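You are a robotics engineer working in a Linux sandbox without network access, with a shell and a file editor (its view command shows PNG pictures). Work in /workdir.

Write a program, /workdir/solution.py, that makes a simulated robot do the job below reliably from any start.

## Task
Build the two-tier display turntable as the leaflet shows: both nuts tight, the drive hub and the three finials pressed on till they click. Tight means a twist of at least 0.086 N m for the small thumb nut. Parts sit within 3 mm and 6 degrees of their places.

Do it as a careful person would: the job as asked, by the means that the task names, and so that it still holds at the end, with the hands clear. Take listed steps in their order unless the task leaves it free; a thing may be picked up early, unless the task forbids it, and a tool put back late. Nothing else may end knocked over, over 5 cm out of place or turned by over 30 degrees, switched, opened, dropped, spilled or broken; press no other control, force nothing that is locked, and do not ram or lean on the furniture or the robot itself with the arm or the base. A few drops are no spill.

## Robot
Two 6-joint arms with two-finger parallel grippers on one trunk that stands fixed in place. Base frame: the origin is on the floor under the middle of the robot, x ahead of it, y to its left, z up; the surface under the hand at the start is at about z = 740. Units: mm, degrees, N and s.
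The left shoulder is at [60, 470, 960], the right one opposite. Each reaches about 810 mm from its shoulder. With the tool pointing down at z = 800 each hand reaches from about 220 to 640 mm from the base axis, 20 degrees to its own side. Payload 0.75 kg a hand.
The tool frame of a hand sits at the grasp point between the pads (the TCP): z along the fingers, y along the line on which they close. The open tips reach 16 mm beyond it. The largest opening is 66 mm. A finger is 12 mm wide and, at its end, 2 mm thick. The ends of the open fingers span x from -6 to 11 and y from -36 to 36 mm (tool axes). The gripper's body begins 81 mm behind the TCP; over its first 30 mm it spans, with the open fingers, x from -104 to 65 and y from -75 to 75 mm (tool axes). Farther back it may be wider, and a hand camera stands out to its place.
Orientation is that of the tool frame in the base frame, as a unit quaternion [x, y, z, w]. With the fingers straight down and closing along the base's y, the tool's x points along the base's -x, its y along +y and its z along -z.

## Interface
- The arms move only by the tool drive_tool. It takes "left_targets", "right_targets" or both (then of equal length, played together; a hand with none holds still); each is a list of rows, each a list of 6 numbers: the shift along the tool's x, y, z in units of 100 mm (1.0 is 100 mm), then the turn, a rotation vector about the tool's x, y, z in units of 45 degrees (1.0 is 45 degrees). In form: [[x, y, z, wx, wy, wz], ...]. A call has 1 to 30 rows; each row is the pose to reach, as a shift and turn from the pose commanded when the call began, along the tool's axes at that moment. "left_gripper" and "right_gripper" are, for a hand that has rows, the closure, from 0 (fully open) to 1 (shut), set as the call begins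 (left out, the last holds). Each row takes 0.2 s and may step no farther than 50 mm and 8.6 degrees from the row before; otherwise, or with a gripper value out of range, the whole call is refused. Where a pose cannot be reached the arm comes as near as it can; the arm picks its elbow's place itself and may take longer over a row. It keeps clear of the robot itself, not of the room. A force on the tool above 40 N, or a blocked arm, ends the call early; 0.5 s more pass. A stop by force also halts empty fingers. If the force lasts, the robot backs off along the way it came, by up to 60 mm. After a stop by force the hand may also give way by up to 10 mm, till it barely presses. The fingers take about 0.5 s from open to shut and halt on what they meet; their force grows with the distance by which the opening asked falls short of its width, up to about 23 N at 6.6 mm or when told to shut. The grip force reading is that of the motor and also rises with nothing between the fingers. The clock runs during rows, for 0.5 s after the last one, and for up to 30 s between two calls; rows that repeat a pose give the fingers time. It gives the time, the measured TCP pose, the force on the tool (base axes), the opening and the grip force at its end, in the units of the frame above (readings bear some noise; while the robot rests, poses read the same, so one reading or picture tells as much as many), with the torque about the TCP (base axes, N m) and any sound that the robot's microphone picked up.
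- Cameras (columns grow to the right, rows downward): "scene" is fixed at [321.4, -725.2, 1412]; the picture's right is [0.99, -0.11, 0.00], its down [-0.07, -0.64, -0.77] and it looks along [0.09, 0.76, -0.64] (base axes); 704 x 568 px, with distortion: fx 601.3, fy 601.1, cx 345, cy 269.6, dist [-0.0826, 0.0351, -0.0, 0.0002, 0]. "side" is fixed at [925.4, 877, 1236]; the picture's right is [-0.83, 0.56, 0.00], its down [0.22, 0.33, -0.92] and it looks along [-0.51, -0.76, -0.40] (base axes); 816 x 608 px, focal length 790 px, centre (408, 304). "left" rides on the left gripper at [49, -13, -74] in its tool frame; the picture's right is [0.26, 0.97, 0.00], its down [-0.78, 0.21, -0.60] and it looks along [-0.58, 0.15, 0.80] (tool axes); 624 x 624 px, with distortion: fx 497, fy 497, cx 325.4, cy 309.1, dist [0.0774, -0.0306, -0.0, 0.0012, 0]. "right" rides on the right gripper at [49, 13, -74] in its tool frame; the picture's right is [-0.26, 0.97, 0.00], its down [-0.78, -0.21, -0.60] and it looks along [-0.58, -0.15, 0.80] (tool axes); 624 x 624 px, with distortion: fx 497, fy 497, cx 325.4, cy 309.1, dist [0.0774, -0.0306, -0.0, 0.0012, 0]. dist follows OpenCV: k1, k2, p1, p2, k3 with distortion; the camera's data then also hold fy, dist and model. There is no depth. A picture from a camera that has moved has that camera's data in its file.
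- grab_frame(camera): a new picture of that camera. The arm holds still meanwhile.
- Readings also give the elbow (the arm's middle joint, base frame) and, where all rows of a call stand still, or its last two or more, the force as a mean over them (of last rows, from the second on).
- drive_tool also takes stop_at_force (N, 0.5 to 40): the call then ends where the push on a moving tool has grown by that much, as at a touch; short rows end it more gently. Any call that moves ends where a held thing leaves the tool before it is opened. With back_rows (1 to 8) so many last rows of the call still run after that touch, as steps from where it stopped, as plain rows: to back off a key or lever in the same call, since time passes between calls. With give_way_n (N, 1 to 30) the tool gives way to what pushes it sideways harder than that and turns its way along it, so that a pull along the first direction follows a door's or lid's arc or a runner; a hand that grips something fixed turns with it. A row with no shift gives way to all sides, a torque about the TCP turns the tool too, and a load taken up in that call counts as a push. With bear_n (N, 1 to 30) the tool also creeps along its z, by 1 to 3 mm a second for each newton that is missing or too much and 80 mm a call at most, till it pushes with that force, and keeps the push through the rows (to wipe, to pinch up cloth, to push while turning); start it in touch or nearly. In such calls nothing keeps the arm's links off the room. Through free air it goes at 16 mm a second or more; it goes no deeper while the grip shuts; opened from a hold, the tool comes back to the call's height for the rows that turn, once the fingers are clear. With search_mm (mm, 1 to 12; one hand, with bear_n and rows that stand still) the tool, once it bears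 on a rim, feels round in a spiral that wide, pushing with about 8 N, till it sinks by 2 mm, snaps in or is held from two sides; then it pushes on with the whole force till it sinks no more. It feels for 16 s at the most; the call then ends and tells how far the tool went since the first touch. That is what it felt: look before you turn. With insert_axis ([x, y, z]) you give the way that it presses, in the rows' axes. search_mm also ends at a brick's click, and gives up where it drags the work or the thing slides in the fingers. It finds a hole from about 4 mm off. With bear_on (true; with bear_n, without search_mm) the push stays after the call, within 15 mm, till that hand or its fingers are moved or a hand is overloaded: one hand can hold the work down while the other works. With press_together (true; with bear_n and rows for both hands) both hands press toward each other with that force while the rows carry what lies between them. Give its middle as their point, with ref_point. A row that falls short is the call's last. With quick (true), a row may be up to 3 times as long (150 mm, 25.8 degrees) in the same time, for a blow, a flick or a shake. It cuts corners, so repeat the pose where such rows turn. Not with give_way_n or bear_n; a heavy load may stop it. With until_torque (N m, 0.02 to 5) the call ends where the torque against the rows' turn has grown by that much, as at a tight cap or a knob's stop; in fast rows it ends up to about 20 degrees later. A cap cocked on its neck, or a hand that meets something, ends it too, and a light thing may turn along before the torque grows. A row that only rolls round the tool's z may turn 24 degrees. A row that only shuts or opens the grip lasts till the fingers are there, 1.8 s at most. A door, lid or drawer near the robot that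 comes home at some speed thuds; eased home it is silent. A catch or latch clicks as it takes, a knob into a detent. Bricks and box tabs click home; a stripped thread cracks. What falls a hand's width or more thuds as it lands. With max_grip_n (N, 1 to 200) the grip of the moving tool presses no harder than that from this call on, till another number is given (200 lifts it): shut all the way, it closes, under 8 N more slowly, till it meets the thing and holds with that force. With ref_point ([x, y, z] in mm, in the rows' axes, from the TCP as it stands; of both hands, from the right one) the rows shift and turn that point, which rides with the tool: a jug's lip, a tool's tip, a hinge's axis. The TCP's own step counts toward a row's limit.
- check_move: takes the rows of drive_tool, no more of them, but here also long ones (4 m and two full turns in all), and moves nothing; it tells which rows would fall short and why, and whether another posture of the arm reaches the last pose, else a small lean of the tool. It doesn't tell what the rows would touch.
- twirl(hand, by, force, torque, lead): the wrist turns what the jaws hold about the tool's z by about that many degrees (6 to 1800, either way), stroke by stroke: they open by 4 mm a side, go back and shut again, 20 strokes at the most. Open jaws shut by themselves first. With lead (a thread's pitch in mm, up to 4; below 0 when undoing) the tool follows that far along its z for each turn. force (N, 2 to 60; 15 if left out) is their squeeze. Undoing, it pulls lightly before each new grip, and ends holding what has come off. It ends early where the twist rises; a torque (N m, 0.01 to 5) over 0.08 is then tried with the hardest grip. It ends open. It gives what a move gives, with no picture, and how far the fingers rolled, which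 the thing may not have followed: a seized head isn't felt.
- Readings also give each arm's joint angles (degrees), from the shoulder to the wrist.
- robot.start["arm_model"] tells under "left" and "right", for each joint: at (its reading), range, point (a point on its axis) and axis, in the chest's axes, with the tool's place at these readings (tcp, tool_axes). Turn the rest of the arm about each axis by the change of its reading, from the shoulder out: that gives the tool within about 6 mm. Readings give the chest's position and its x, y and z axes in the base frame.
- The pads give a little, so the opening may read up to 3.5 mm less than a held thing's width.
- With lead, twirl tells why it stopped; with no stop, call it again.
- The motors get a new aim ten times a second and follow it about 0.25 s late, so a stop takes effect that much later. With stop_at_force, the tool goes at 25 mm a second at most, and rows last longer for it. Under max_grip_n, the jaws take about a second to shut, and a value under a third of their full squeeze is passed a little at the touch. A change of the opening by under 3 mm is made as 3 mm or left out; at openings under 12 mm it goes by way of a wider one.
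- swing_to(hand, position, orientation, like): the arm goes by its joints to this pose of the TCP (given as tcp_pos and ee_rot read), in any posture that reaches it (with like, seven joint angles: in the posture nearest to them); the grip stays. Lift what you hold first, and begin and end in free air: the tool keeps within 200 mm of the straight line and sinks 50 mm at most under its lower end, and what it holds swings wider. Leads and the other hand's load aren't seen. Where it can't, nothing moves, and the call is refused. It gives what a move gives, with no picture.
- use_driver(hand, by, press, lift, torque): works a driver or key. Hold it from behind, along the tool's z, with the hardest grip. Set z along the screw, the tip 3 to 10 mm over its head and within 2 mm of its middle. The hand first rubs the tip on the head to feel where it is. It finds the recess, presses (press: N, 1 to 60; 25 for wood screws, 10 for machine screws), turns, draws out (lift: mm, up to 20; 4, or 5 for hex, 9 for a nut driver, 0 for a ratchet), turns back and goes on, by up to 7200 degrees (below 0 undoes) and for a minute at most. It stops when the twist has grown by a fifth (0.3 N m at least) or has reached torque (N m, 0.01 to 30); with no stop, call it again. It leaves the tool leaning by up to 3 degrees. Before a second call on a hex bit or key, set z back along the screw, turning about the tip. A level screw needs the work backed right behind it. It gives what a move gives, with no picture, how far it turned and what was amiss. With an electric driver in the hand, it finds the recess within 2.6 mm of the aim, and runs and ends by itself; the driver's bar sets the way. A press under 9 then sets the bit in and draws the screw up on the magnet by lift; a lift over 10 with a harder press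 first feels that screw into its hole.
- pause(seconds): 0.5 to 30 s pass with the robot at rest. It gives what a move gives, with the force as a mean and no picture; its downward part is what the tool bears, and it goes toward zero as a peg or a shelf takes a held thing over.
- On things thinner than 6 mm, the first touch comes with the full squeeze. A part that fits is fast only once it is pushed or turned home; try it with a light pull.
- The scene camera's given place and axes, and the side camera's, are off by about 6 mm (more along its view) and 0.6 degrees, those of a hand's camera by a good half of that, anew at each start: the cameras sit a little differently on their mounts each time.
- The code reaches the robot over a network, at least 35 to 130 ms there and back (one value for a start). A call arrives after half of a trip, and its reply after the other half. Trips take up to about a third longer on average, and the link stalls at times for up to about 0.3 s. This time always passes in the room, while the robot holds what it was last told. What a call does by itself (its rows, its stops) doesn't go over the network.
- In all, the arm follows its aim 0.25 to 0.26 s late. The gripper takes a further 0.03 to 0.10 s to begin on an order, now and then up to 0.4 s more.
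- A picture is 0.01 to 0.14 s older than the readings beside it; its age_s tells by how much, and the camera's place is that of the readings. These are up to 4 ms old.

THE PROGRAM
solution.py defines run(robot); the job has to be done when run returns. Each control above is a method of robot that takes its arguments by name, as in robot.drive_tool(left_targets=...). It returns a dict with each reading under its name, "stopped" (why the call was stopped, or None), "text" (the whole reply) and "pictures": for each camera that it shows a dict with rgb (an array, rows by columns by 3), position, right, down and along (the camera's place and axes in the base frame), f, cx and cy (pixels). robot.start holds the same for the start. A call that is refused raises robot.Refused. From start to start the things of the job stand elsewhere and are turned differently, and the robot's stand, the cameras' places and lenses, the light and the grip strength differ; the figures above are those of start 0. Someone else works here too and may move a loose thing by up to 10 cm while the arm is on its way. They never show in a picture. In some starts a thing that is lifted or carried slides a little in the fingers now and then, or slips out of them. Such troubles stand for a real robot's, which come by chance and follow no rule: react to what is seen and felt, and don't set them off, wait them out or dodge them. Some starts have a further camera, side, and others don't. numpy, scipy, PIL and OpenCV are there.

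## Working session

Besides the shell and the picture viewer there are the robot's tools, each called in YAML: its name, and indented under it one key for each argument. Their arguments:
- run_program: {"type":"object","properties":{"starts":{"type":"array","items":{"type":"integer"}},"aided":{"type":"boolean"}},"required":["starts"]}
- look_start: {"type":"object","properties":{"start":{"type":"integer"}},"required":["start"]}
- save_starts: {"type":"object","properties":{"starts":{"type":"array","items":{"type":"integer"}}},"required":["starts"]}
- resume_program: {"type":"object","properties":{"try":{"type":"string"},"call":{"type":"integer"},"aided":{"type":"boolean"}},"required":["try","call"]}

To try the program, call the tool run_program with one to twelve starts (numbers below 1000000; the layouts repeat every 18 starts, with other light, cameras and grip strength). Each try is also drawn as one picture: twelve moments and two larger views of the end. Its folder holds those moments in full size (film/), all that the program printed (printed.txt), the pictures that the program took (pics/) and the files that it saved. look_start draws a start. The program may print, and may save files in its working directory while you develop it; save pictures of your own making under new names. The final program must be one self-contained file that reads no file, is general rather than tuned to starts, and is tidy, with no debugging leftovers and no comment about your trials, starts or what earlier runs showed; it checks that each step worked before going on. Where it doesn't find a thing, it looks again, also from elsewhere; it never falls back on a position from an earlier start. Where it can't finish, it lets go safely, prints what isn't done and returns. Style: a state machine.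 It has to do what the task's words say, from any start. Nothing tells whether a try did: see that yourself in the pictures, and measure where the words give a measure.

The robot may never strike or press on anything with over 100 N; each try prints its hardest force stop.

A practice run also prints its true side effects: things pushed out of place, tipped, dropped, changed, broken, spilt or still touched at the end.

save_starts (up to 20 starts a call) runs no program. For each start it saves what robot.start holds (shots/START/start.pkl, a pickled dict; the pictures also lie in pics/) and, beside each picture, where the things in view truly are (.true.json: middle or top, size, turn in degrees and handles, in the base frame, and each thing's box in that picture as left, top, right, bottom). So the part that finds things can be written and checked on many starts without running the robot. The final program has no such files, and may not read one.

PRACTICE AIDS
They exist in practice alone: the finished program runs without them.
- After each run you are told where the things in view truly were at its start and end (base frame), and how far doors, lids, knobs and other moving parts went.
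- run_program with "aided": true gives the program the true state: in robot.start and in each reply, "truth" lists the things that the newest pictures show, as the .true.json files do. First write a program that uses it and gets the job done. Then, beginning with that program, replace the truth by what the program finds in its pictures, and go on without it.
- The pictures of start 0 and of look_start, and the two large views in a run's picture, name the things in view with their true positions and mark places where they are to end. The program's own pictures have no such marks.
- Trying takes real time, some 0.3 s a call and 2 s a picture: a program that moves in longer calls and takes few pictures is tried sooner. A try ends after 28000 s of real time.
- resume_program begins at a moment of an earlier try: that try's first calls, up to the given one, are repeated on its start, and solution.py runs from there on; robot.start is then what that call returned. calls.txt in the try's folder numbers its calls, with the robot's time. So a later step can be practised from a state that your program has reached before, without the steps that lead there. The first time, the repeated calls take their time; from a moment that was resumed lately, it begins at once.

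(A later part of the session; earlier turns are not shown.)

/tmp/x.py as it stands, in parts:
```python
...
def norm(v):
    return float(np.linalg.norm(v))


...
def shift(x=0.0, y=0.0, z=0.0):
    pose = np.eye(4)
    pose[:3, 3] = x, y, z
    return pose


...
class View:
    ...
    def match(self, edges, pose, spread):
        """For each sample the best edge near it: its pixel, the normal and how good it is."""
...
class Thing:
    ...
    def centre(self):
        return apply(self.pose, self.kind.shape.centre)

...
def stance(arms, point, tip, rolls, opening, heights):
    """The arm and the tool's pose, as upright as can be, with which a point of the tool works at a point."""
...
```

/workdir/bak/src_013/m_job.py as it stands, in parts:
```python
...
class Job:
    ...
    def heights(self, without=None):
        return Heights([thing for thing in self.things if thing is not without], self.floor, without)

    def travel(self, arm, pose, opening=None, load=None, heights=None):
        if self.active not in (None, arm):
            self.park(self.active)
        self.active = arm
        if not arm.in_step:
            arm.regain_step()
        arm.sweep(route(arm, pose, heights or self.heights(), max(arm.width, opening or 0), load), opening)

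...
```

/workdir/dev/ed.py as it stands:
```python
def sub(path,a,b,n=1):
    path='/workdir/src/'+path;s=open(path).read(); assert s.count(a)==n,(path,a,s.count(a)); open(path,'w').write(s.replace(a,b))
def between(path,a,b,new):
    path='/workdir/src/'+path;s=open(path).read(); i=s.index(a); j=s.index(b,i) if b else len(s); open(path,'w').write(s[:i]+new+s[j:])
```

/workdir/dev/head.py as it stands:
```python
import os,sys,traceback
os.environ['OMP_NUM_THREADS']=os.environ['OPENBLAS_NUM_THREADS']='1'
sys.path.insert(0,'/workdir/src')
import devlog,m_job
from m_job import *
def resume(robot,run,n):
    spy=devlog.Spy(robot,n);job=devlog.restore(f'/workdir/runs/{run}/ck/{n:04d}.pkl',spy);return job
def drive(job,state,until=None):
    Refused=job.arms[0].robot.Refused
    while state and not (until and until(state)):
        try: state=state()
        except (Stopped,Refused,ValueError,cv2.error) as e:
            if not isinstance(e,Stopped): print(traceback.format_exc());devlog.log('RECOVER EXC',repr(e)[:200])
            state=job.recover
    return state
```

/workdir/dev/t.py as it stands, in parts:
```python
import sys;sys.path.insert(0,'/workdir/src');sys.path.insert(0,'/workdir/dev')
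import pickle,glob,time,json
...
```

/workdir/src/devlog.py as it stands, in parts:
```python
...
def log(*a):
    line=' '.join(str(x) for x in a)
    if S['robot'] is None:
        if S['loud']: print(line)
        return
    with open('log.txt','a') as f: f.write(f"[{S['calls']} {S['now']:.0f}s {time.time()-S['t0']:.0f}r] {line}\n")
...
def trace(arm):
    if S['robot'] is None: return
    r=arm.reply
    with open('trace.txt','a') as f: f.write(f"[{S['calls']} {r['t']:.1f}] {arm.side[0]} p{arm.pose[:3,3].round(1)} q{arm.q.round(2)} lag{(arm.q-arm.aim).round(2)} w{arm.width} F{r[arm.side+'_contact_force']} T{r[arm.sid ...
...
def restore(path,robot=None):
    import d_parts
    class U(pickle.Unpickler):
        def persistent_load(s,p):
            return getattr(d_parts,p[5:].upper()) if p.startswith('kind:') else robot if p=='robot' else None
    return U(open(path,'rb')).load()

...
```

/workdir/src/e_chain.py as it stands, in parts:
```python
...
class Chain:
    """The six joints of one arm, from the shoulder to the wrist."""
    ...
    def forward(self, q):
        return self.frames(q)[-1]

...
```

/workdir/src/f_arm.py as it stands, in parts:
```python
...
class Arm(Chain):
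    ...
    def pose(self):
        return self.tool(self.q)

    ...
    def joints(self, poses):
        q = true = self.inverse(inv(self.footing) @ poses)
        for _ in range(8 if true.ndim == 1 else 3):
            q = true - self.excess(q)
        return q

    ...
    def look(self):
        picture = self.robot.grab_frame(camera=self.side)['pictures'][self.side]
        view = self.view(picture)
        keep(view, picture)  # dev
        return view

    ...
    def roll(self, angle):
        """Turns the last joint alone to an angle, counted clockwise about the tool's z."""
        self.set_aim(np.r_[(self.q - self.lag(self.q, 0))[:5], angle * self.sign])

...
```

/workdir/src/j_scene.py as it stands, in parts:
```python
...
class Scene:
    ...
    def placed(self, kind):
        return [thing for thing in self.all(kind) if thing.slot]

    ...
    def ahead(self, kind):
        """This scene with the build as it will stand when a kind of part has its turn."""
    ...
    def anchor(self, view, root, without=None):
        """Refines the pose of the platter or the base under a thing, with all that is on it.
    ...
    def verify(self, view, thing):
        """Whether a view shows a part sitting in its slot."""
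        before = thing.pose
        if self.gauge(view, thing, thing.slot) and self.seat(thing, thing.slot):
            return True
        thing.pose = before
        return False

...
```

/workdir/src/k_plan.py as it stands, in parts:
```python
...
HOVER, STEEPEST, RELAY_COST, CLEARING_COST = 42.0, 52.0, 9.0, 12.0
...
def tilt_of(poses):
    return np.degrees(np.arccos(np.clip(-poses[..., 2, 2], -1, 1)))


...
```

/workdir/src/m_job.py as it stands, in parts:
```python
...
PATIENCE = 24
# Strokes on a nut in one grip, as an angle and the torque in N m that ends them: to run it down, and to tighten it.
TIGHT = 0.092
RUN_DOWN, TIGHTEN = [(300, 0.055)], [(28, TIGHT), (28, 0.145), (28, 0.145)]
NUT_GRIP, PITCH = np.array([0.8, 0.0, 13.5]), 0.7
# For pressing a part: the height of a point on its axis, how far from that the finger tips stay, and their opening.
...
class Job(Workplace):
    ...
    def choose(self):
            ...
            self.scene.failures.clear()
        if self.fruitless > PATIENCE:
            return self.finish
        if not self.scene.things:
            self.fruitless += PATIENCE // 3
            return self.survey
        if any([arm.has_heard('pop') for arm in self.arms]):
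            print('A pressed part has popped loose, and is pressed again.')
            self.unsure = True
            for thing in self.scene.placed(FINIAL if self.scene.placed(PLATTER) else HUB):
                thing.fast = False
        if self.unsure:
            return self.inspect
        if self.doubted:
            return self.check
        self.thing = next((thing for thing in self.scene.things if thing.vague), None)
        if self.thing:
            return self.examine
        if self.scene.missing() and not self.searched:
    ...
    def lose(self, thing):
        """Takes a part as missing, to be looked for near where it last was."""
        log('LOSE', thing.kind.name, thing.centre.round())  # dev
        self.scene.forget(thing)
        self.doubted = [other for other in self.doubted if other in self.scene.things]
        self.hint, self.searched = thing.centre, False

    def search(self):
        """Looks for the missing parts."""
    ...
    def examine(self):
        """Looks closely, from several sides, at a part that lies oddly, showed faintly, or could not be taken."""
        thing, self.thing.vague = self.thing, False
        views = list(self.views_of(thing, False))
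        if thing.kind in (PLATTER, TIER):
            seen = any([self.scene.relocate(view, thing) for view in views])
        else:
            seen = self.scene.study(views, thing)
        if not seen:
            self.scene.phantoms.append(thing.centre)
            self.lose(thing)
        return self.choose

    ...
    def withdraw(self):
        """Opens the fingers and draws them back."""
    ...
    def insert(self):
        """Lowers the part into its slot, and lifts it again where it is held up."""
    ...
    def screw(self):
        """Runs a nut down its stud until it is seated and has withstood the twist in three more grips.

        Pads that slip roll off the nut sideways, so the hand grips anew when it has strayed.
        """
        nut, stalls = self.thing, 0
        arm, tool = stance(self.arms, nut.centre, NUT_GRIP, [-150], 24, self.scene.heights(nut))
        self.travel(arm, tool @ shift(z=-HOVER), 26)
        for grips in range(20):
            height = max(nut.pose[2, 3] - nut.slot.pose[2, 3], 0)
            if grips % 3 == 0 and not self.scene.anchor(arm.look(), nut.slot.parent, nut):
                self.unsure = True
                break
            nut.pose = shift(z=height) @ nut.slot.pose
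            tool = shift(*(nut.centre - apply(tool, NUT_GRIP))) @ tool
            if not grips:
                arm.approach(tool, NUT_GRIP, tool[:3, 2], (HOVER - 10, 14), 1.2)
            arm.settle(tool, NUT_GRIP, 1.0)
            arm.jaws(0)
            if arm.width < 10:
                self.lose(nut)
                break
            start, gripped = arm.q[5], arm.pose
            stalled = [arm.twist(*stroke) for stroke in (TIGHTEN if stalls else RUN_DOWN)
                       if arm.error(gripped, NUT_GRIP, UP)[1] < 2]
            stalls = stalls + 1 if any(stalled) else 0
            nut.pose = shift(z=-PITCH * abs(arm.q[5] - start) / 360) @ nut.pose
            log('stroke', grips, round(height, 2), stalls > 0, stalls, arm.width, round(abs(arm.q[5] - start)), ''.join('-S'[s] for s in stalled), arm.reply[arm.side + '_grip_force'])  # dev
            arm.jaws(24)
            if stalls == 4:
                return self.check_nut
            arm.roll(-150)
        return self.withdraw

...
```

View /tmp/a.png

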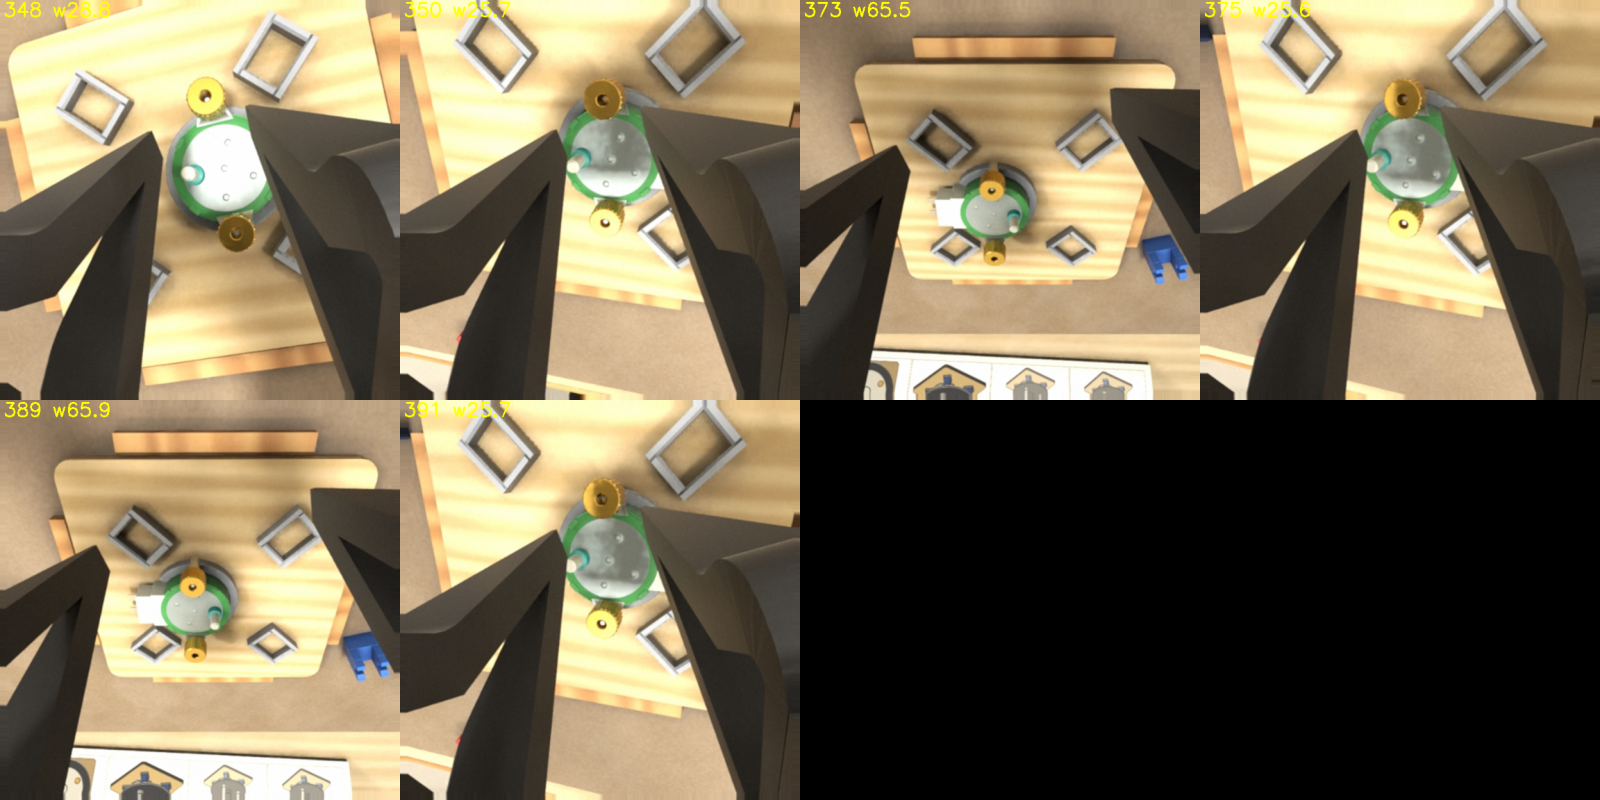

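```bash
cd /workdir; export OMP_NUM_THREADS=1; cat src/e_chain.py; cat > dev/nutstat.py <<'E'
import glob,re,collections,sys
sys.path.insert(0,'/workdir/src')
from k_plan import *
ch={'l':Chain('left'),'r':Chain('right')}
def parse(f):
    out=[]
    for l in open(f):
        m=re.match(r'\[(\d+) ([\d.]+)\] (\w) p\[(.*?)\] q\[(.*?)\] lag\[(.*?)\] w([\d.]+)',l)
        if m: out.append((int(m[1]),m[3],np.array(m[4].split(),float),np.array(m[5].split(),float),np.array(m[6].split(),float),float(m[7])))
    return out
if __name__=='__main__':
  rows=[]
  for f in sorted(glob.glob('/workdir/runs/'+sys.argv[1]+'/trace.txt')):
    T=parse(f);g=collections.defaultdict(list)
    for a,b,c in zip(T,T[1:],T[2:]):
        if a[1]==b[1] and 13<a[5]<16 and abs(a[3][5]-b[3][5])>200 and abs(a[3][0]-b[3][0])<1:
            t=tilt_of(ch[a[1]].forward(a[3]))
            g[(a[1],round(t/4),round(a[3][0]/4))].append((t,a[3][2],b[2][2]-a[2][2],c[2][2]-b[2][2],norm((c[2]-b[2])[:2]),b[5]))
    for k,v in g.items():
        v=np.array(v);rows.append((v[:,0].mean(),f.split('/')[-2],k[0],len(v),v[:,1].mean().round(),v[:,2].round(1),v[:,3].round(1),v[:,4].round(1)))
  for r in sorted(rows,key=lambda r:r[0])[-22:]: print(round(r[0],1),*r[1:])
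E
python dev/nutstat.py '0[34]*' | cut -c1-230; ls -d runs/*start{10,28,46}
```

```text
from d_parts import *  # dev

# ---------------------------------------------------------------------------
# Kinematics of the two arms
# ---------------------------------------------------------------------------

UPPER_ARM, FOREARM, WRIST_TO_TCP, UPPER_ARM_KINK = 305.94, 300.0, 199.7, 11.31
JOINT_LOW = np.array([-170.0, -100.0, 31.0, -100.0, 12.0, -170.0])
JOINT_HIGH = np.array([170.0, 69.8, 160.0, 100.0, 123.0, 170.0])
JOINT_STOPS = np.array([175.0, 70.0, 178.0, 175.0, 126.0, 175.0]) - 0.1
FLANGE = ry(-90) @ TOOL_DOWN @ shift(z=WRIST_TO_TCP)


class Chain:
    """The six joints of one arm, from the shoulder to the wrist."""

    def __init__(self, side):
        self.sign = -1 if side == 'left' else 1
        self.shoulder = np.array([60.0, -470.0 * self.sign, 960.0])

    def frames(self, q):
        """The pose of each joint after its turn, then that of the tool."""
        q = np.transpose(q)
        waist = shift(*self.shoulder) @ rz(self.sign * q[0])
        upper = waist @ ry(q[1] + UPPER_ARM_KINK)
        fore = upper @ shift(z=UPPER_ARM) @ ry(q[2] - UPPER_ARM_KINK - 90)
        roll = fore @ shift(FOREARM) @ rx(self.sign * q[3])
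        pitch = roll @ ry(q[4])
        twist = pitch @ rx(self.sign * q[5])
        return waist, upper, fore, roll, pitch, twist, twist @ FLANGE

    def forward(self, q):
        return self.frames(q)[-1]

    def inverse(self, poses):
        """Joint angles for a tool pose, or for an array of them."""
        wrist = poses[..., :3, 3] - WRIST_TO_TCP * poses[..., :3, 2] - self.shoulder
        bearing = np.arctan2(wrist[..., 1], wrist[..., 0])
        slope = np.arctan2(np.hypot(wrist[..., 0], wrist[..., 1]), wrist[..., 2])
        d = np.clip(np.linalg.norm(wrist, axis=-1), 50, UPPER_ARM + FOREARM - 0.1)
        upper = slope - np.arccos((UPPER_ARM**2 + d**2 - FOREARM**2) / (2 * UPPER_ARM * d))
        fore = slope + np.arccos((FOREARM**2 + d**2 - UPPER_ARM**2) / (2 * FOREARM * d))
        c, s = np.cos(bearing), np.sin(bearing)
        x = np.stack([c * np.sin(fore), s * np.sin(fore), np.cos(fore)], -1)
        y = np.stack([-s, c, 0 * c], -1)
        hand = np.stack([x, y, np.cross(x, y)], -2) @ poses[..., :3, :3] @ FLANGE[:3, :3].T
        q = np.stack([self.sign * bearing, upper, fore - upper,
                      self.sign * np.arctan2(hand[..., 1, 0], -hand[..., 2, 0]),
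                      np.arccos(np.clip(hand[..., 0, 0], -1, 1)),
                      self.sign * np.arctan2(hand[..., 0, 1], hand[..., 0, 2])], -1)
        return np.degrees(q) + [0, -UPPER_ARM_KINK, UPPER_ARM_KINK, 0, 0, 0]

    def axes(self, frames):
        columns = ((2, self.sign), (1, 1), (1, 1), (0, self.sign), (1, 1), (0, self.sign))
        return np.array([f[:3, i] * sign for f, (i, sign) in zip(frames, columns)])

    def jacobian(self, q):
        """The tool's shift (mm) and turn (degrees) in base axes for each degree of each joint."""
        frames = self.frames(q)
        axes = self.axes(frames)
        levers = frames[-1][:3, 3] - np.array([f[:3, 3] for f in frames[:6]])
        return np.c_[np.radians(np.cross(axes, levers)), axes].T

    def load(self, q, payload=0.0):
        """The torque (N m) that gravity puts on each joint."""
        frames = self.frames(q)
        axes, origins = self.axes(frames), np.array([f[:3, 3] for f in frames[:6]])
        torque = np.zeros(6)
        for mass, link, centre in ((0.8, 1, (0, 0, 214)), (0.75, 2, (180, 0, 0)), (0.8, 6, (0, 0, -115)),
                                   (payload, 6, (0, 0, 15))):
            moments = np.cross(apply(frames[link], centre) - origins, -UP * mass * 0.00981)
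            torque += (moments * axes).sum(1) * (np.arange(6) <= link)
        return torque
3.8 047_start67 l 14 68.0 [-0.4 -0.2 -0.2  0.1 -0.1 -0.2 -0.5 -0.5  0.1 -0.2 -0.1 -0.5 -0.3  0. ] [ 0.   0.   0.1 -0.1 -0.1  0.   0.  -0.1  0.1  0.   0.   0.   0.  -0.7] [0.1 0.3 0.1 0.4 1.2 1.  0.7 0.1 0.1 0.  0.  0.4 0.1 0.6]
3.9 036_start35 l 7 94.0 [ 0.   0.   0.  -0.2  0.  -0.3  0. ] [ 0.   0.   0.  -0.2 -0.1  0.2  0.1] [0.2 0.4 0.2 0.7 0.4 1.2 0.6]
3.9 037_start53 l 7 77.0 [-0.5 -0.1  0.1 -0.5 -0.2 -0.2 -0.1] [ 0.3  0.  -0.1  0.   0.  -0.1  0. ] [1.  0.3 0.2 0.2 0.6 1.  0.4]
3.9 036_start35 l 7 77.0 [ 0.4 -0.2 -0.6 -0.6 -0.3  0.1  0.6] [0. 0. 0. 0. 0. 0. 0.] [0.1 0.1 0.1 0.1 0.1 0.  0.1]
3.9 034_start17 l 7 77.0 [-0.5 -0.5 -0.5  0.3 -0.3 -0.2 -0.6] [0.  0.1 0.  0.1 0.3 0.1 0. ] [1.1 0.8 0.9 0.4 1.3 0.5 1. ]
4.6 036_start28 r 7 53.0 [-0.3  0.1  0.  -0.1 -0.3 -0.3  0.8] [ 0.   0.1  0.1  0.   0.   0.  -2.1] [0.4 0.6 0.4 1.3 0.3 0.4 1.3]
8.5 031_start10 r 7 52.0 [1.  0.8 0.3 1.7 1.5 1.2 1.7] [0.1 0.  0.2 0.  0.  0.6 0. ] [1.6 0.1 0.2 0.2 0.1 1.2 0.1]
8.5 037_start46 r 7 51.0 [0.7 1.4 0.9 0.  0.3 0.  1.2] [0. 0. 0. 0. 0. 0. 0.] [0.1 0.  0.  0.  0.  0.1 0. ]
8.6 047_start64 r 7 52.0 [1.7 0.8 0.5 2.1 0.7 0.8 0.8] [ 0.   0.   0.   0.   0.1 -0.2  0. ] [0.  0.1 0.3 0.1 0.1 1.5 0.1]
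8.6 034_start10 r 7 52.0 [0.8 1.1 1.1 0.1 1.7 1.2 0.7] [0.  0.  0.2 0.  0.  0.  0.1] [0.2 0.1 0.1 0.6 0.1 0.  0.6]
9.4 036_start19 l 7 52.0 [ 1.6 -0.4  0.3  1.   1.1  0.6  0.8] [ 0.1  0.1  0.5  0.  -1.6  0.   0.3] [0.8 0.5 0.2 0.  1.1 0.1 0. ]
9.6 043_start37 l 7 52.0 [0.9 0.9 1.2 1.7 1.6 1.7 0.5] [ 0.5  0.   0.3  0.1  0.3  0.2 -0.2] [0.7 0.7 0.4 0.2 0.4 1.2 0.9]
9.6 046_start55 l 7 52.0 [0.2 1.2 1.4 1.5 2.3 1.5 0.9] [0.  0.  2.5 0.  0.5 0.2 0. ] [0.6 0.2 1.5 0.5 1.8 0.1 0.2]
11.0 034_start0 l 8 52.0 [0.2 1.8 1.2 0.9 1.2 0.9 0.5 1.1] [ 1.6  0.  -0.1 -0.1 -0.3  0.1 -0.1 -0.1] [0.2 1.3 0.6 0.7 0.6 0.7 0.4 0.6]
11.0 046_start54 l 6 53.0 [1.1 1.3 0.8 0.9 0.7 0.8] [-0.5  0.  -0.1 -0.2  0.   0. ] [0.4 0.6 1.1 0.8 0.1 0.1]
11.0 041_start0 l 7 53.0 [0.4 1.  0.  1.4 0.8 1.4 0.1] [-0.6  0.1  0.   0.1 -0.1 -0.3  0. ] [0.1 1.3 0.6 0.9 0.6 0.8 0.9]
11.1 042_start36 l 7 53.0 [0.4 0.9 2.  1.2 1.6 1.2 1.8] [-0.7  0.   0.1  0.   0.1 -0.1  0.1] [0.1 0.1 0.  0.1 0.2 1.  1.1]
11.1 047_start54 l 5 53.0 [1.6 1.3 1.2 1.  0.5] [ 0.6  0.  -0.1 -0.1  0.1] [0.6 0.5 0.  0.4 0.4]
14.6 036_start28 r 6 52.0 [2.  1.5 2.2 2.4 1.7 2.9] [ 0.1  0.   0.  -0.1  0.   0.9] [0.4 0.5 0.5 0.6 0.  0.4]
18.4 037_start46 r 7 50.0 [2.8 3.8 3.9 4.2 3.5 3.6 3.5] [ 0.2  0.   0.   0.4 -1.6  0.7  0. ] [0.1 0.6 0.4 0.5 0.5 0.8 0.4]
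19.5 047_start64 r 4 50.0 [2.5 7.7 7.7 6.9] [ 2.7  1.2 -0.1  0.3] [1.9 0.2 0.6 0.6]
22.5 047_start64 r 1 50.0 [6.6] [0.1] [0.3]
runs/011_start10
runs/012_start10
runs/031_start10
runs/034_start10
runs/036_start28
runs/037_start46
```

```bash
cd /workdir; export OMP_NUM_THREADS=1; cat > /tmp/e.py <<'E'
import sys;sys.path.insert(0,'/workdir/dev')
from ed import *
sub('m_job.py','''# Strokes on a nut in one grip, as an angle and the torque in N m that ends them: to run it down, and to tighten it.
TIGHT = 0.092
RUN_DOWN, TIGHTEN = [(300, 0.055)], [(28, TIGHT), (28, 0.145), (28, 0.145)]
''','''# Torques on a nut in N m, and the strokes of one grip that tighten it, as an angle and the torque that ends them.
SNUG, TIGHT, FIRM = 0.055, 0.092, 0.145
TIGHTEN = [(28, TIGHT), (28, FIRM), (28, FIRM)]
''')
sub('m_job.py','''        self.hint, self.searched = thing.centre, False
''','''        self.hint, self.searched = thing.centre, False
        self.unsure |= thing.slot is not None
''')
sub('m_job.py','''            self.unsure = True
            self.lose(thing)
''','''            self.lose(thing)
''')
between('m_job.py','''        Pads that slip roll off the nut sideways''','''            nut.pose = shift(z=height) @ nut.slot.pose''','''        Pads that slip roll off the nut sideways, so the hand grips anew when it has strayed. A hand that has to
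        lean climbs off the nut unless it keeps to short strokes in which the pads lie flat on it.
        """
        nut, stalls = self.thing, 0
        for swing in (150, 45):
            arm, tool = stance(self.arms, nut.centre, NUT_GRIP, [-swing], 24, self.scene.heights(nut))
            if tilt_of(tool) < 11:
                break
        self.travel(arm, tool @ shift(z=-HOVER), 26)
        for grips in range(3000 // swing):
            if grips % 3 == 0:
                view = arm.look()
                if not self.scene.anchor(view, nut.slot.parent, nut):
                    self.unsure = True
                    break
                if not grips:
                    self.scene.verify(view, nut)
            height = max(nut.pose[2, 3] - nut.slot.pose[2, 3], 0)
''')
sub('m_job.py','(TIGHTEN if stalls else RUN_DOWN)','(TIGHTEN if stalls else [(2 * swing, SNUG)])')
sub('m_job.py','arm.roll(-150)','arm.roll(-swing)')
E
python /tmp/e.py; ls runs/047_start64/ck; cat > solution.py <<'E'
import sys;sys.path.insert(0,'/workdir/dev')
from head import *
def run(robot):
    job=resume(robot,'047_start64',348)
    drive(job,job.choose,lambda s:s.__name__=='preview')
E
python - <<'E'
import sys;sys.path.insert(0,'dev')
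from t import *
for run in ('047_start64','047_start54','046_start54','046_start55','043_start37','042_start36','037_start46','036_start28'):
    try:
        job=devlog.restore(sorted(glob.glob(f'runs/{run}/ck/*.pkl'))[0])
    except Exception as e: print(run,e);continue
    sc=job.scene.ahead(HUB)
    for n in sc.placed(NUT):
        print(run,n.centre.round(),[(a.side,round(float(tilt_of(t))),a.joints(t)[2].round()) for a,t in (stance(job.arms,n.centre+5*UP,NUT_GRIP,[-s],24,sc.heights(n)) for s in (150,45))])
E
```

```text
0064.pkl
0071.pkl
0077.pkl
0083.pkl
0110.pkl
0150.pkl
0188.pkl
0309.pkl
0348.pkl
0371.pkl
0373.pkl
0387.pkl
0389.pkl
0403.pkl
0405.pkl
0418.pkl
0420.pkl
0433.pkl
0435.pkl
0451.pkl
0453.pkl
0466.pkl
0468.pkl
0485.pkl
0489.pkl
0519.pkl
0521.pkl
047_start64 [466. -24. 787.] [('right', 8, np.float64(52.0)), ('right', 8, np.float64(51.0))]
047_start64 [523. -24. 787.] [('right', 18, np.float64(50.0)), ('right', 18, np.float64(49.0))]
047_start54 [457.  69. 785.] [('left', 0, np.float64(55.0)), ('left', 0, np.float64(54.0))]
047_start54 [515.  68. 785.] [('left', 10, np.float64(52.0)), ('left', 10, np.float64(52.0))]
046_start54 [457.  71. 784.] [('left', 0, np.float64(55.0)), ('left', 0, np.float64(54.0))]
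046_start54 [515.  70. 784.] [('left', 10, np.float64(52.0)), ('left', 10, np.float64(52.0))]
046_start55 [463.  72. 786.] [('left', 0, np.float64(54.0)), ('left', 0, np.float64(54.0))]
046_start55 [521.  72. 786.] [('left', 10, np.float64(51.0)), ('left', 10, np.float64(51.0))]
043_start37 [462.  76. 790.] [('left', 0, np.float64(54.0)), ('left', 0, np.float64(54.0))]
043_start37 [520.  76. 790.] [('left', 10, np.float64(51.0)), ('left', 10, np.float64(51.0))]
042_start36 [458.  69. 790.] [('left', 0, np.float64(55.0)), ('left', 0, np.float64(55.0))]
042_start36 [515.  68. 790.] [('left', 10, np.float64(53.0)), ('left', 10, np.float64(52.0))]
037_start46 [464. -25. 792.] [('right', 8, np.float64(51.0)), ('right', 8, np.float64(51.0))]
037_start46 [522. -25. 792.] [('right', 18, np.float64(50.0)), ('right', 18, np.float64(49.0))]
036_start28 [465. -24. 791.] [('right', 8, np.float64(52.0)), ('right', 8, np.float64(51.0))]
036_start28 [522. -24. 790.] [('right', 18, np.float64(50.0)), ('right', 18, np.float64(49.0))]
```

resume_program:
  try: "047_start64"
  call: 348

```text
start 64: the program ran to its end; ended at 1111 s after 336 calls; force stops 0; side effects: none; picture: runs/048_start64/film.png
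truly, at the start (base frame, mm): green gear motor middle [618.0, -157.0, 767.0], turned -173.0 degrees; roller bracket middle [367.0, 336.0, 766.0], turned 125.0 degrees; orange roller middle [365.0, -165.0, 762.0], turned 173.0 degrees; roller bracket middle [479.0, 364.0, 766.0], turned 119.0 degrees; orange roller middle [365.0, -223.0, 762.0], turned 173.0 degrees; roller bracket middle [551.0, 118.0, 766.0], turned 107.0 degrees; orange roller middle [365.0, -281.0, 762.0], turned 173.0 degrees; roller bracket middle [410.0, 390.0, 766.0], turned -123.0 degrees; orange roller middle [365.0, -339.0, 762.0], turned 173.0 degrees; black platter middle [530.0, 235.0, 771.0], turned -90.0 degrees; pillar middle [505.0, -160.0, 788.0], turned -90.0 degrees; pillar middle [505.0, -210.0, 788.0], turned -90.0 degrees; pillar middle [505.0, -260.0, 788.0], turned -90.0 degrees; white upper tier middle [595.0, -320.0, 771.0], turned -90.0 degrees; small thumb nut middle [367.0, -12.0, 755.0], turned -119.0 degrees; small thumb nut middle [611.0, -59.0, 755.0], turned 69.0 degrees
truly, at the end (base frame, mm): green gear motor middle [487.0, -36.0, 779.0], turned -91.0 degrees; roller bracket middle [367.0, 336.0, 766.0], turned 125.0 degrees; orange roller middle [363.0, -165.0, 762.0], turned -93.0 degrees; roller bracket middle [479.0, 364.0, 766.0], turned 119.0 degrees; orange roller middle [363.0, -223.0, 762.0], turned -93.0 degrees; roller bracket middle [551.0, 118.0, 766.0], turned 107.0 degrees; orange roller middle [363.0, -281.0, 762.0], turned -93.0 degrees; roller bracket middle [410.0, 390.0, 766.0], turned -123.0 degrees; orange roller middle [363.0, -339.0, 762.0], turned -93.0 degrees; black platter middle [530.0, 235.0, 771.0], turned -90.0 degrees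; pillar middle [503.0, -161.0, 788.0], turned -90.0 degrees; pillar middle [503.0, -211.0, 788.0], turned -90.0 degrees; pillar middle [503.0, -261.0, 788.0], turned -90.0 degrees; white upper tier middle [594.0, -320.0, 771.0], turned -90.0 degrees; small thumb nut middle [459.0, -25.0, 787.0], turned -131.0 degrees; small thumb nut middle [517.0, -25.0, 787.0], turned 51.0 degrees
```

```bash
cd /workdir; export OMP_NUM_THREADS=1; grep -E "anchor|gauge|True" runs/048_start64/log.txt | cut -c1-110; cat > dev/x3.py <<'E'
from nutstat import *
T=parse(f'/workdir/runs/{sys.argv[1]}/trace.txt')
o=[]
for a,b,c in zip(T,T[1:],T[2:]):
    if 13<a[5]<16 and abs(a[3][5]-b[3][5])>2: o.append(f'{b[0]}:{abs(a[3][5]-b[3][5]):.0f} z{a[2][2]:.1f} dz{b[2][2]-a[2][2]:.1f} xy{norm((b[2]-a[2])[:2]):.1f} j{norm(c[2]-b[2]):.1f}')
print('; '.join(o))
E
python dev/x3.py 048_start64
```

```text
[350 583s 4r] anchor base 0.69 560 [-0.15  0.33  0.23  0.02  0.03  0.  ]
[350 583s 4r] gauge nut 0.57 115 [-0.18 -0.63  5.62] [-1.61 -0.02 -0.  ]
[372 617s 50r] stroke 1 5.45 True 1 14.0 63 S 33.1
[392 641s 74r] anchor base 0.7 404 [-0.31  0.17 -0.04  0.1  -0.03  0.07]
[402 655s 87r] stroke 3 5.17 True 1 14.0 61 S 33.5
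[423 689s 147r] stroke 5 4.89 True 1 14.4 73 S 32.8
[426 692s 150r] anchor base 0.72 368 [ 0.04 -0.17  0.15  0.13 -0.03 -0.02]
[460 746s 207r] anchor base 0.72 377 [-0.13  0.47 -0.06  0.1  -0.01  0.02]
[485 795s 256r] anchor base 0.71 421 [-0.5  -0.36  0.46  0.03 -0.07 -0.05]
[510 843s 333r] stroke 14 3.37 True 1 14.6 71 S 33.0
[513 846s 336r] anchor base 0.7 420 [-0.15 -0.37  0.39  0.08 -0.06 -0.14]
[549 904s 401r] anchor base 0.71 401 [-0.03 -0.02  0.45  0.04 -0.07  0.09]
[561 920s 427r] stroke 18 2.72 True 1 14.0 62 S 33.0
[587 956s 487r] stroke 20 2.44 True 1 14.2 72 S 32.2
[590 960s 490r] anchor base 0.7 404 [-0.37  0.12  0.01  0.06 -0.05  0.06]
[618 1008s 571r] anchor base 0.71 400 [-0.07 -0.14  0.34  0.05 -0.09 -0.11]
[624 1018s 583r] stroke 24 1.79 True 1 13.9 57 S 33.1
[643 1048s 635r] stroke 26 1.52 True 1 13.9 48 S 33.0
[646 1050s 638r] anchor base 0.71 390 [-0.22  0.02  0.3   0.11 -0.06  0.14]
[656 1067s 682r] stroke 27 1.43 True 2 14.4 76 --S 33.0
[668 1087s 711r] stroke 28 1.28 True 3 14.4 77 --S 33.0
[679 1106s 739r] stroke 29 1.13 True 4 14.8 80 --S 33.0
[684 1110s 742r] anchor base 0.74 451 [ 0.2  -0.28 -0.17  0.34  0.12 -0.33]
[684 1110s 742r] gauge nut 0.58 108 [-0.26 -0.1   1.32] [-1.12 -0.3  -0.  ]
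[684 1110s 743r] plan hub [317.  97. 758.] right to [492. -10. 788.] True costs 2.3 1.2 tilt 15
358:89 z806.3 dz0.7 xy1.5 j0.1; 371:63 z806.5 dz0.4 xy0.5 j0.2; 385:28 z807.0 dz0.5 xy0.6 j0.0; 387:27 z807.5 dz0.0 xy0.6 j0.1; 389:27 z807.5 dz0.6 xy1.0 j0.1; 401:61 z805.4 dz0.2 xy1.4 j0.1; 408:28 z805.1 dz0.1 xy0.3 j0.1; 410:28 z805.3 dz0.3 xy0.3 j0.1; 412:27 z805.6 dz0.0 xy0.2 j1.2; 422:73 z805.9 dz0.7 xy1.3 j0.2; 432:28 z804.6 dz1.0 xy0.7 j0.1; 434:27 z805.6 dz0.5 xy0.5 j0.1; 436:27 z806.1 dz0.4 xy0.6 j1.1; 447:89 z805.3 dz0.8 xy1.2 j0.4; 457:89 z805.6 dz1.2 xy1.6 j1.1; 468:90 z805.2 dz1.8 xy1.3 j1.0; 475:89 z804.7 dz0.9 xy1.5 j1.4; 482:89 z804.0 dz1.4 xy0.5 j1.1; 492:90 z804.9 dz0.8 xy1.2 j0.4; 503:90 z805.4 dz1.5 xy0.6 j0.5; 509:71 z802.9 dz1.3 xy0.3 j0.6; 522:28 z805.2 dz0.3 xy0.6 j0.0; 524:27 z805.5 dz0.1 xy0.4 j0.1; 526:27 z805.6 dz0.1 xy0.4 j0.2; 536:89 z804.9 dz2.2 xy3.1 j0.9; 546:89 z804.1 dz1.7 xy1.5 j1.1; 560:62 z803.0 dz0.2 xy0.3 j0.5; 572:28 z802.6 dz0.0 xy0.4 j0.0; 574:27 z802.6 dz0.0 xy0.1 j0.1; 576:27 z802.6 dz0.2 xy0.2 j0.9; 586:72 z803.6 dz0.9 xy1.4 j0.1; 597:28 z802.5 dz0.5 xy0.6 j0.0; 599:27 z803.0 dz0.6 xy0.5 j0.1; 601:27 z803.6 dz0.5 xy0.5 j1.1; 608:90 z802.9 dz1.7 xy1.4 j2.1; 615:89 z802.6 dz1.2 xy0.8 j0.3; 623:57 z802.2 dz1.7 xy0.8 j0.0; 631:28 z803.1 dz0.5 xy0.6 j0.1; 633:27 z803.6 dz-0.2 xy0.2 j0.1; 635:27 z803.5 dz-0.1 xy0.6 j1.0; 642:48 z802.5 dz1.1 xy0.9 j0.1; 651:27 z802.6 dz0.5 xy0.3 j0.0; 653:27 z803.1 dz0.1 xy0.3 j0.1; 655:21 z803.1 dz0.6 xy0.1 j0.0; 663:28 z802.5 dz0.0 xy0.6 j0.1; 665:27 z802.5 dz-0.1 xy0.2 j0.1; 667:23 z802.4 dz0.2 xy0.5 j0.1; 674:28 z802.3 dz0.6 xy0.3 j0.1; 676:27 z802.9 dz0.3 xy0.3 j0.0; 678:25 z803.2 dz0.0 xy0.3 j0.1
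```

```bash
cd /workdir; sed -n '640,648p' runs/048_start64/calls.txt; sed -n '28,72p' src/devlog.py; cat > solution.py <<'E'
import sys;sys.path.insert(0,'/workdir/dev')
from head import *
def run(robot):
    job=resume(robot,'048_start64',684)
    nut=max(job.scene.all(NUT),key=lambda t:t.centre[0]);nut.fast=False;job.thing=nut
    tw=Arm.twist
    def yaw(arm):
        r=robot.grab_frame(camera=arm.side)
        t=max((t for t in r['truth'] if 'nut' in t['name']),key=lambda t:t['centre'][0])
        return {k:v for k,v in t.items() if k in('centre','yaw','turn','turned','yaw_deg','turn_deg')} or t
    def twist(arm,a,t):
        q=arm.q[5];y=yaw(arm);s=tw(arm,a,t)
        devlog.log('TW',round(q),'->',round(arm.q[5]),t,s,y,yaw(arm),arm.width)
        return s
    Arm.twist=twist
    job.screw();job.withdraw();job.screw()
E
```

```text
640 1041.4 s drive_tool
641 1042.2 s swing_to
642 1046.7 s drive_tool
643 1047.6 s swing_to
644 1049.0 s drive_tool
645 1050.5 s swing_to
646 1050.6 s grab_frame
647 1051.5 s swing_to
648 1052.4 s swing_to
        f=getattr(s.r,name)
        def g(**k):
            try: o=f(**k)
            except s.Refused as e:
                log('REFUSED',name,str(e)[:300]);raise
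            S['calls']+=1;S['now']=o.get('t',S['now'])
            extra=[l for l in o['text'].splitlines() if not l.startswith(STD)] if name!='grab_frame' else []
            if extra or o.get('stopped'): log('REPLY',name,o.get('stopped'),extra)
            return o
        return g
    def __reduce__(s): return (type(None),())
def checkpoint(job):
    if S['robot'] is None: return
    os.makedirs('ck',exist_ok=True)
    import io
    from d_parts import Kind
    from c_view import View
    class P(pickle.Pickler):
        def persistent_id(s,o):
            if isinstance(o,Kind): return 'kind:'+o.name
            if isinstance(o,View): return 'view'
            if isinstance(o,Spy): return 'robot'
    with open(f"ck/{S['calls']:04d}.pkl",'wb') as f: P(f).dump(job)
def restore(path,robot=None):
    import d_parts
    class U(pickle.Unpickler):
        def persistent_load(s,p):
            return getattr(d_parts,p[5:].upper()) if p.startswith('kind:') else robot if p=='robot' else None
    return U(open(path,'rb')).load()

def show(view,bodies,label,half=45):
    if S['robot'] is None: return
    import cv2
    from a_geom import apply
    os.makedirs('dbg',exist_ok=True)
    im=(255*(np.clip(view.rgb,0,255)/255)**0.75).astype(np.uint8)[:,:,::-1].copy()
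    for k,(s,p) in enumerate(bodies):
        e=view.edges(s,p,[b for b in bodies if b[1] is not p])
        for u in view.project(apply(p,e.points)): cv2.circle(im,(int(u[0]*16),int(u[1]*16)),14,[(0,0,255),(0,255,0),(255,0,255),(255,255,0)][min(k,3)],-1,cv2.LINE_AA,4)
    t=f"{S['calls']} {label}"
    cv2.putText(im,t,(3,18),0,0.6,(0,0,0),4);cv2.putText(im,t,(3,18),0,0.6,(0,255,255),1)
    cv2.imwrite(f"dbg/{S['calls']:04d}_{label.split()[0]}.jpg",im)
def dump(name,view,*a):
    if S['robot'] is None: return
    with open('dumps.pkl','ab') as f: pickle.dump((name,view.number,*a),f)
```

resume_program:
  try: "048_start64"
  call: 618
  aided: true

```text
start 64: the program ran to its end; ended at 1280 s after 243 calls; force stops 0; side effects: none; picture: runs/049_start64/film.png
truly, at the start (base frame, mm): green gear motor middle [618.0, -157.0, 767.0], turned -173.0 degrees; roller bracket middle [367.0, 336.0, 766.0], turned 125.0 degrees; orange roller middle [365.0, -165.0, 762.0], turned 173.0 degrees; roller bracket middle [479.0, 364.0, 766.0], turned 119.0 degrees; orange roller middle [365.0, -223.0, 762.0], turned 173.0 degrees; roller bracket middle [551.0, 118.0, 766.0], turned 107.0 degrees; orange roller middle [365.0, -281.0, 762.0], turned 173.0 degrees; roller bracket middle [410.0, 390.0, 766.0], turned -123.0 degrees; orange roller middle [365.0, -339.0, 762.0], turned 173.0 degrees; black platter middle [530.0, 235.0, 771.0], turned -90.0 degrees; pillar middle [505.0, -160.0, 788.0], turned -90.0 degrees; pillar middle [505.0, -210.0, 788.0], turned -90.0 degrees; pillar middle [505.0, -260.0, 788.0], turned -90.0 degrees; white upper tier middle [595.0, -320.0, 771.0], turned -90.0 degrees; small thumb nut middle [367.0,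 -12.0, 755.0], turned -119.0 degrees; small thumb nut middle [611.0, -59.0, 755.0], turned 69.0 degrees
truly, at the end (base frame, mm): green gear motor middle [487.0, -36.0, 779.0], turned -91.0 degrees; roller bracket middle [367.0, 336.0, 766.0], turned 125.0 degrees; orange roller middle [363.0, -165.0, 762.0], turned -93.0 degrees; roller bracket middle [479.0, 364.0, 766.0], turned 119.0 degrees; orange roller middle [363.0, -223.0, 762.0], turned -93.0 degrees; roller bracket middle [551.0, 118.0, 766.0], turned 107.0 degrees; orange roller middle [363.0, -281.0, 762.0], turned -93.0 degrees; roller bracket middle [410.0, 390.0, 766.0], turned -123.0 degrees; orange roller middle [363.0, -339.0, 762.0], turned -93.0 degrees; black platter middle [530.0, 235.0, 771.0], turned -90.0 degrees; pillar middle [503.0, -161.0, 788.0], turned -90.0 degrees; pillar middle [503.0, -211.0, 788.0], turned -90.0 degrees; pillar middle [503.0, -261.0, 788.0], turned -90.0 degrees; white upper tier middle [594.0, -320.0, 771.0], turned -90.0 degrees; small thumb nut middle [459.0, -25.0, 787.0], turned -131.0 degrees; small thumb nut middle [516.0, -25.0, 787.0], turned 42.0 degrees
```

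```bash
cd /workdir; grep -E "TW|stroke|gauge" runs/049_start64/log.txt | cut -c1-200
```

```text
[686 1012s 10r] gauge nut 0.65 68 [-0.01 -0.12  2.47] [-0.26  0.17  0.  ]
[697 1030s 36r] TW -44 -> 16 0.055 True {'centre': [518.0, -25.0, 787.0], 'yaw': 116.0} {'centre': [517.0, -26.0, 787.0], 'yaw': 67.0} 14.0
[697 1030s 36r] stroke 0 2.47 True 1 14.0 60 S 33.2
[703 1039s 49r] TW -44 -> -17 0.092 False {'centre': [518.0, -25.0, 787.0], 'yaw': 67.0} {'centre': [518.0, -25.0, 787.0], 'yaw': 64.0} 14.2
[705 1044s 58r] TW -17 -> 10 0.145 False {'centre': [518.0, -25.0, 787.0], 'yaw': 64.0} {'centre': [517.0, -25.0, 787.0], 'yaw': 54.0} 14.2
[708 1049s 67r] TW 10 -> 30 0.145 True {'centre': [517.0, -25.0, 787.0], 'yaw': 54.0} {'centre': [517.0, -25.0, 787.0], 'yaw': 54.0} 14.6
[708 1049s 67r] stroke 1 2.35 True 2 14.6 75 --S 32.8
[714 1060s 79r] TW -44 -> -17 0.092 False {'centre': [517.0, -25.0, 787.0], 'yaw': 54.0} {'centre': [517.0, -25.0, 787.0], 'yaw': 54.0} 14.2
[716 1064s 87r] TW -17 -> 11 0.145 False {'centre': [517.0, -25.0, 787.0], 'yaw': 54.0} {'centre': [517.0, -25.0, 787.0], 'yaw': 53.0} 14.2
[718 1069s 97r] TW 11 -> 38 0.145 False {'centre': [517.0, -25.0, 787.0], 'yaw': 53.0} {'centre': [517.0, -25.0, 787.0], 'yaw': 51.0} 14.6
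[718 1069s 97r] stroke 2 2.2 False 0 14.6 82 --- 32.8
[726 1079s 119r] TW -44 -> -33 0.055 True {'centre': [517.0, -25.0, 787.0], 'yaw': 51.0} {'centre': [517.0, -25.0, 787.0], 'yaw': 51.0} 14.8
[726 1079s 119r] stroke 3 2.05 True 1 14.8 11 S 33.0
[732 1088s 132r] TW -44 -> -16 0.092 False {'centre': [517.0, -25.0, 787.0], 'yaw': 51.0} {'centre': [517.0, -25.0, 787.0], 'yaw': 50.0} 14.2
[734 1092s 139r] TW -16 -> 11 0.145 False {'centre': [517.0, -25.0, 787.0], 'yaw': 50.0} {'centre': [517.0, -25.0, 787.0], 'yaw': 50.0} 14.2
[737 1098s 150r] TW 11 -> 37 0.145 True {'centre': [517.0, -25.0, 787.0], 'yaw': 50.0} {'centre': [517.0, -25.0, 787.0], 'yaw': 49.0} 14.2
[737 1098s 150r] stroke 4 2.02 True 2 14.2 81 --S 32.7
[744 1108s 163r] TW -44 -> -30 0.092 True {'centre': [517.0, -25.0, 787.0], 'yaw': 49.0} {'centre': [517.0, -25.0, 787.0], 'yaw': 49.0} 14.9
[746 1112s 169r] TW -30 -> -3 0.145 False {'centre': [517.0, -25.0, 787.0], 'yaw': 49.0} {'centre': [517.0, -25.0, 788.0], 'yaw': 49.0} 13.9
[748 1116s 178r] TW -3 -> 25 0.145 False {'centre': [517.0, -25.0, 788.0], 'yaw': 49.0} {'centre': [517.0, -25.0, 787.0], 'yaw': 48.0} 14.2
[748 1116s 178r] stroke 5 1.87 True 3 14.2 69 S-- 33.1
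[757 1129s 205r] TW -44 -> -16 0.092 False {'centre': [517.0, -25.0, 787.0], 'yaw': 48.0} {'centre': [517.0, -25.0, 787.0], 'yaw': 48.0} 14.4
[759 1133s 219r] TW -16 -> 11 0.145 False {'centre': [517.0, -25.0, 787.0], 'yaw': 48.0} {'centre': [517.0, -25.0, 787.0], 'yaw': 47.0} 14.2
[761 1137s 235r] TW 11 -> 38 0.145 False {'centre': [517.0, -25.0, 787.0], 'yaw': 47.0} {'centre': [517.0, -25.0, 787.0], 'yaw': 47.0} 14.4
[761 1137s 235r] stroke 6 1.73 False 0 14.4 82 --- 32.9
[769 1148s 249r] TW -44 -> -33 0.055 True {'centre': [517.0, -25.0, 787.0], 'yaw': 47.0} {'centre': [517.0, -25.0, 787.0], 'yaw': 47.0} 14.8
[769 1148s 249r] stroke 7 1.57 True 1 14.8 10 S 33.0
[775 1158s 274r] TW -44 -> -16 0.092 False {'centre': [517.0, -25.0, 787.0], 'yaw': 47.0} {'centre': [517.0, -25.0, 787.0], 'yaw': 47.0} 14.6
[778 1162s 289r] TW -16 -> 5 0.145 True {'centre': [517.0, -25.0, 787.0], 'yaw': 47.0} {'centre': [517.0, -25.0, 788.0], 'yaw': 46.0} 14.0
[780 1166s 304r] TW 5 -> 32 0.145 False {'centre': [517.0, -25.0, 788.0], 'yaw': 46.0} {'centre': [517.0, -25.0, 787.0], 'yaw': 46.0} 14.4
[780 1166s 304r] stroke 8 1.55 True 2 14.4 76 -S- 33.0
[789 1178s 321r] TW -44 -> -16 0.092 False {'centre': [517.0, -25.0, 787.0], 'yaw': 46.0} {'centre': [517.0, -25.0, 787.0], 'yaw': 46.0} 14.6
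[792 1184s 333r] TW -16 -> 10 0.145 True {'centre': [517.0, -25.0, 787.0], 'yaw': 46.0} {'centre': [517.0, -25.0, 787.0], 'yaw': 45.0} 14.2
[794 1188s 341r] TW 10 -> 37 0.145 False {'centre': [517.0, -25.0, 787.0], 'yaw': 45.0} {'centre': [517.0, -25.0, 787.0], 'yaw': 45.0} 14.6
[794 1188s 341r] stroke 9 1.41 True 3 14.6 81 -S- 32.3
[800 1198s 354r] TW -44 -> -17 0.092 False {'centre': [517.0, -25.0, 787.0], 'yaw': 45.0} {'centre': [517.0, -25.0, 787.0], 'yaw': 45.0} 14.6
[803 1203s 364r] TW -17 -> 8 0.145 True {'centre': [517.0, -25.0, 787.0], 'yaw': 45.0} {'centre': [517.0, -25.0, 787.0], 'yaw': 45.0} 14.0
[805 1206s 372r] TW 8 -> 35 0.145 False {'centre': [517.0, -25.0, 787.0], 'yaw': 45.0} {'centre': [517.0, -25.0, 787.0], 'yaw': 45.0} 14.4
[805 1206s 372r] stroke 10 1.25 True 4 14.4 80 -S- 33.2
[811 1215s 378r] gauge nut 0.57 105 [ 0.09 -0.4   1.08] [-1.8  -0.72  0.  ]
[818 1223s 390r] TW -44 -> -27 0.055 True {'centre': [517.0, -25.0, 787.0], 'yaw': 45.0} {'centre': [516.0, -25.0, 787.0], 'yaw': 45.0} 14.6
[818 1223s 390r] stroke 0 1.08 True 1 14.6 17 S 32.8
[825 1232s 412r] TW -44 -> -26 0.092 True {'centre': [516.0, -25.0, 787.0], 'yaw': 45.0} {'centre': [516.0, -25.0, 789.0], 'yaw': 44.0} 14.6
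[827 1236s 427r] TW -26 -> 1 0.145 False {'centre': [516.0, -25.0, 789.0], 'yaw': 44.0} {'centre': [516.0, -25.0, 788.0], 'yaw': 44.0} 13.9
[829 1241s 445r] TW 1 -> 29 0.145 False {'centre': [516.0, -25.0, 788.0], 'yaw': 44.0} {'centre': [516.0, -25.0, 787.0], 'yaw': 44.0} 14.4
[829 1241s 445r] stroke 1 1.05 True 2 14.4 73 S-- 33.3
[835 1251s 470r] TW -44 -> -17 0.092 False {'centre': [516.0, -25.0, 787.0], 'yaw': 44.0} {'centre': [516.0, -25.0, 787.0], 'yaw': 44.0} 14.6
[838 1256s 489r] TW -17 -> 6 0.145 True {'centre': [516.0, -25.0, 787.0], 'yaw': 44.0} {'centre': [516.0, -25.0, 787.0], 'yaw': 43.0} 13.9
[840 1260s 505r] TW 6 -> 34 0.145 False {'centre': [516.0, -25.0, 787.0], 'yaw': 43.0} {'centre': [516.0, -25.0, 787.0], 'yaw': 43.0} 14.4
[840 1260s 505r] stroke 2 0.91 True 3 14.4 78 -S- 33.1
[848 1270s 521r] TW -44 -> -26 0.092 True {'centre': [516.0, -25.0, 787.0], 'yaw': 43.0} {'centre': [516.0, -25.0, 787.0], 'yaw': 43.0} 14.6
[850 1274s 530r] TW -26 -> 1 0.145 False {'centre': [516.0, -25.0, 787.0], 'yaw': 43.0} {'centre': [516.0, -25.0, 787.0], 'yaw': 43.0} 13.9
[852 1278s 539r] TW 1 -> 29 0.145 False {'centre': [516.0, -25.0, 787.0], 'yaw': 43.0} {'centre': [516.0, -25.0, 787.0], 'yaw': 42.0} 14.6
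[852 1278s 539r] stroke 3 0.76 True 4 14.6 73 S-- 32.8
```

```bash
cd /workdir; cat > /tmp/e.py <<'E'
import sys;sys.path.insert(0,'/workdir/dev')
from ed import *
sub('m_job.py','for swing in (150, 45):','for roll, swing in ((-150, 300), (-25, 70)):')
sub('m_job.py','[-swing], 24','[roll], 24')
sub('m_job.py','range(3000 // swing)','range(6000 // swing)')
sub('m_job.py','[(2 * swing, SNUG)]','[(swing, SNUG)]')
sub('m_job.py','arm.roll(-swing)','arm.roll(roll)')
E
python /tmp/e.py; cat > solution.py <<'E'
import sys;sys.path.insert(0,'/workdir/dev')
from head import *
def run(robot):
    job=resume(robot,'047_start64',348)
    tw=Arm.twist
    def yaw(arm):
        r=robot.grab_frame(camera=arm.side)
        t=max((t for t in r['truth'] if 'nut' in t['name']),key=lambda t:t['centre'][0])
        return t['yaw'],t['centre']
    def twist(arm,a,t):
        q=arm.q[5];s=tw(arm,a,t)
        if s or t>SNUG: devlog.log('TW',round(q),'->',round(arm.q[5]),t,s,*yaw(arm))
        return s
    Arm.twist=twist
    drive(job,job.choose,lambda s:s.__name__=='preview')
E
grep -h "stroke" runs/04[2-7]*/log.txt | awk '{print $(NF-1)}' | sort | uniq -c | sort -rn | head -12
```

```text
    327 -
     88 SSS
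     61 300
     53 S
     37 299
     19 S-S
     18 SS-
     12 S-
      5 ---
      4 -S-
      3 S--
      2 64
```

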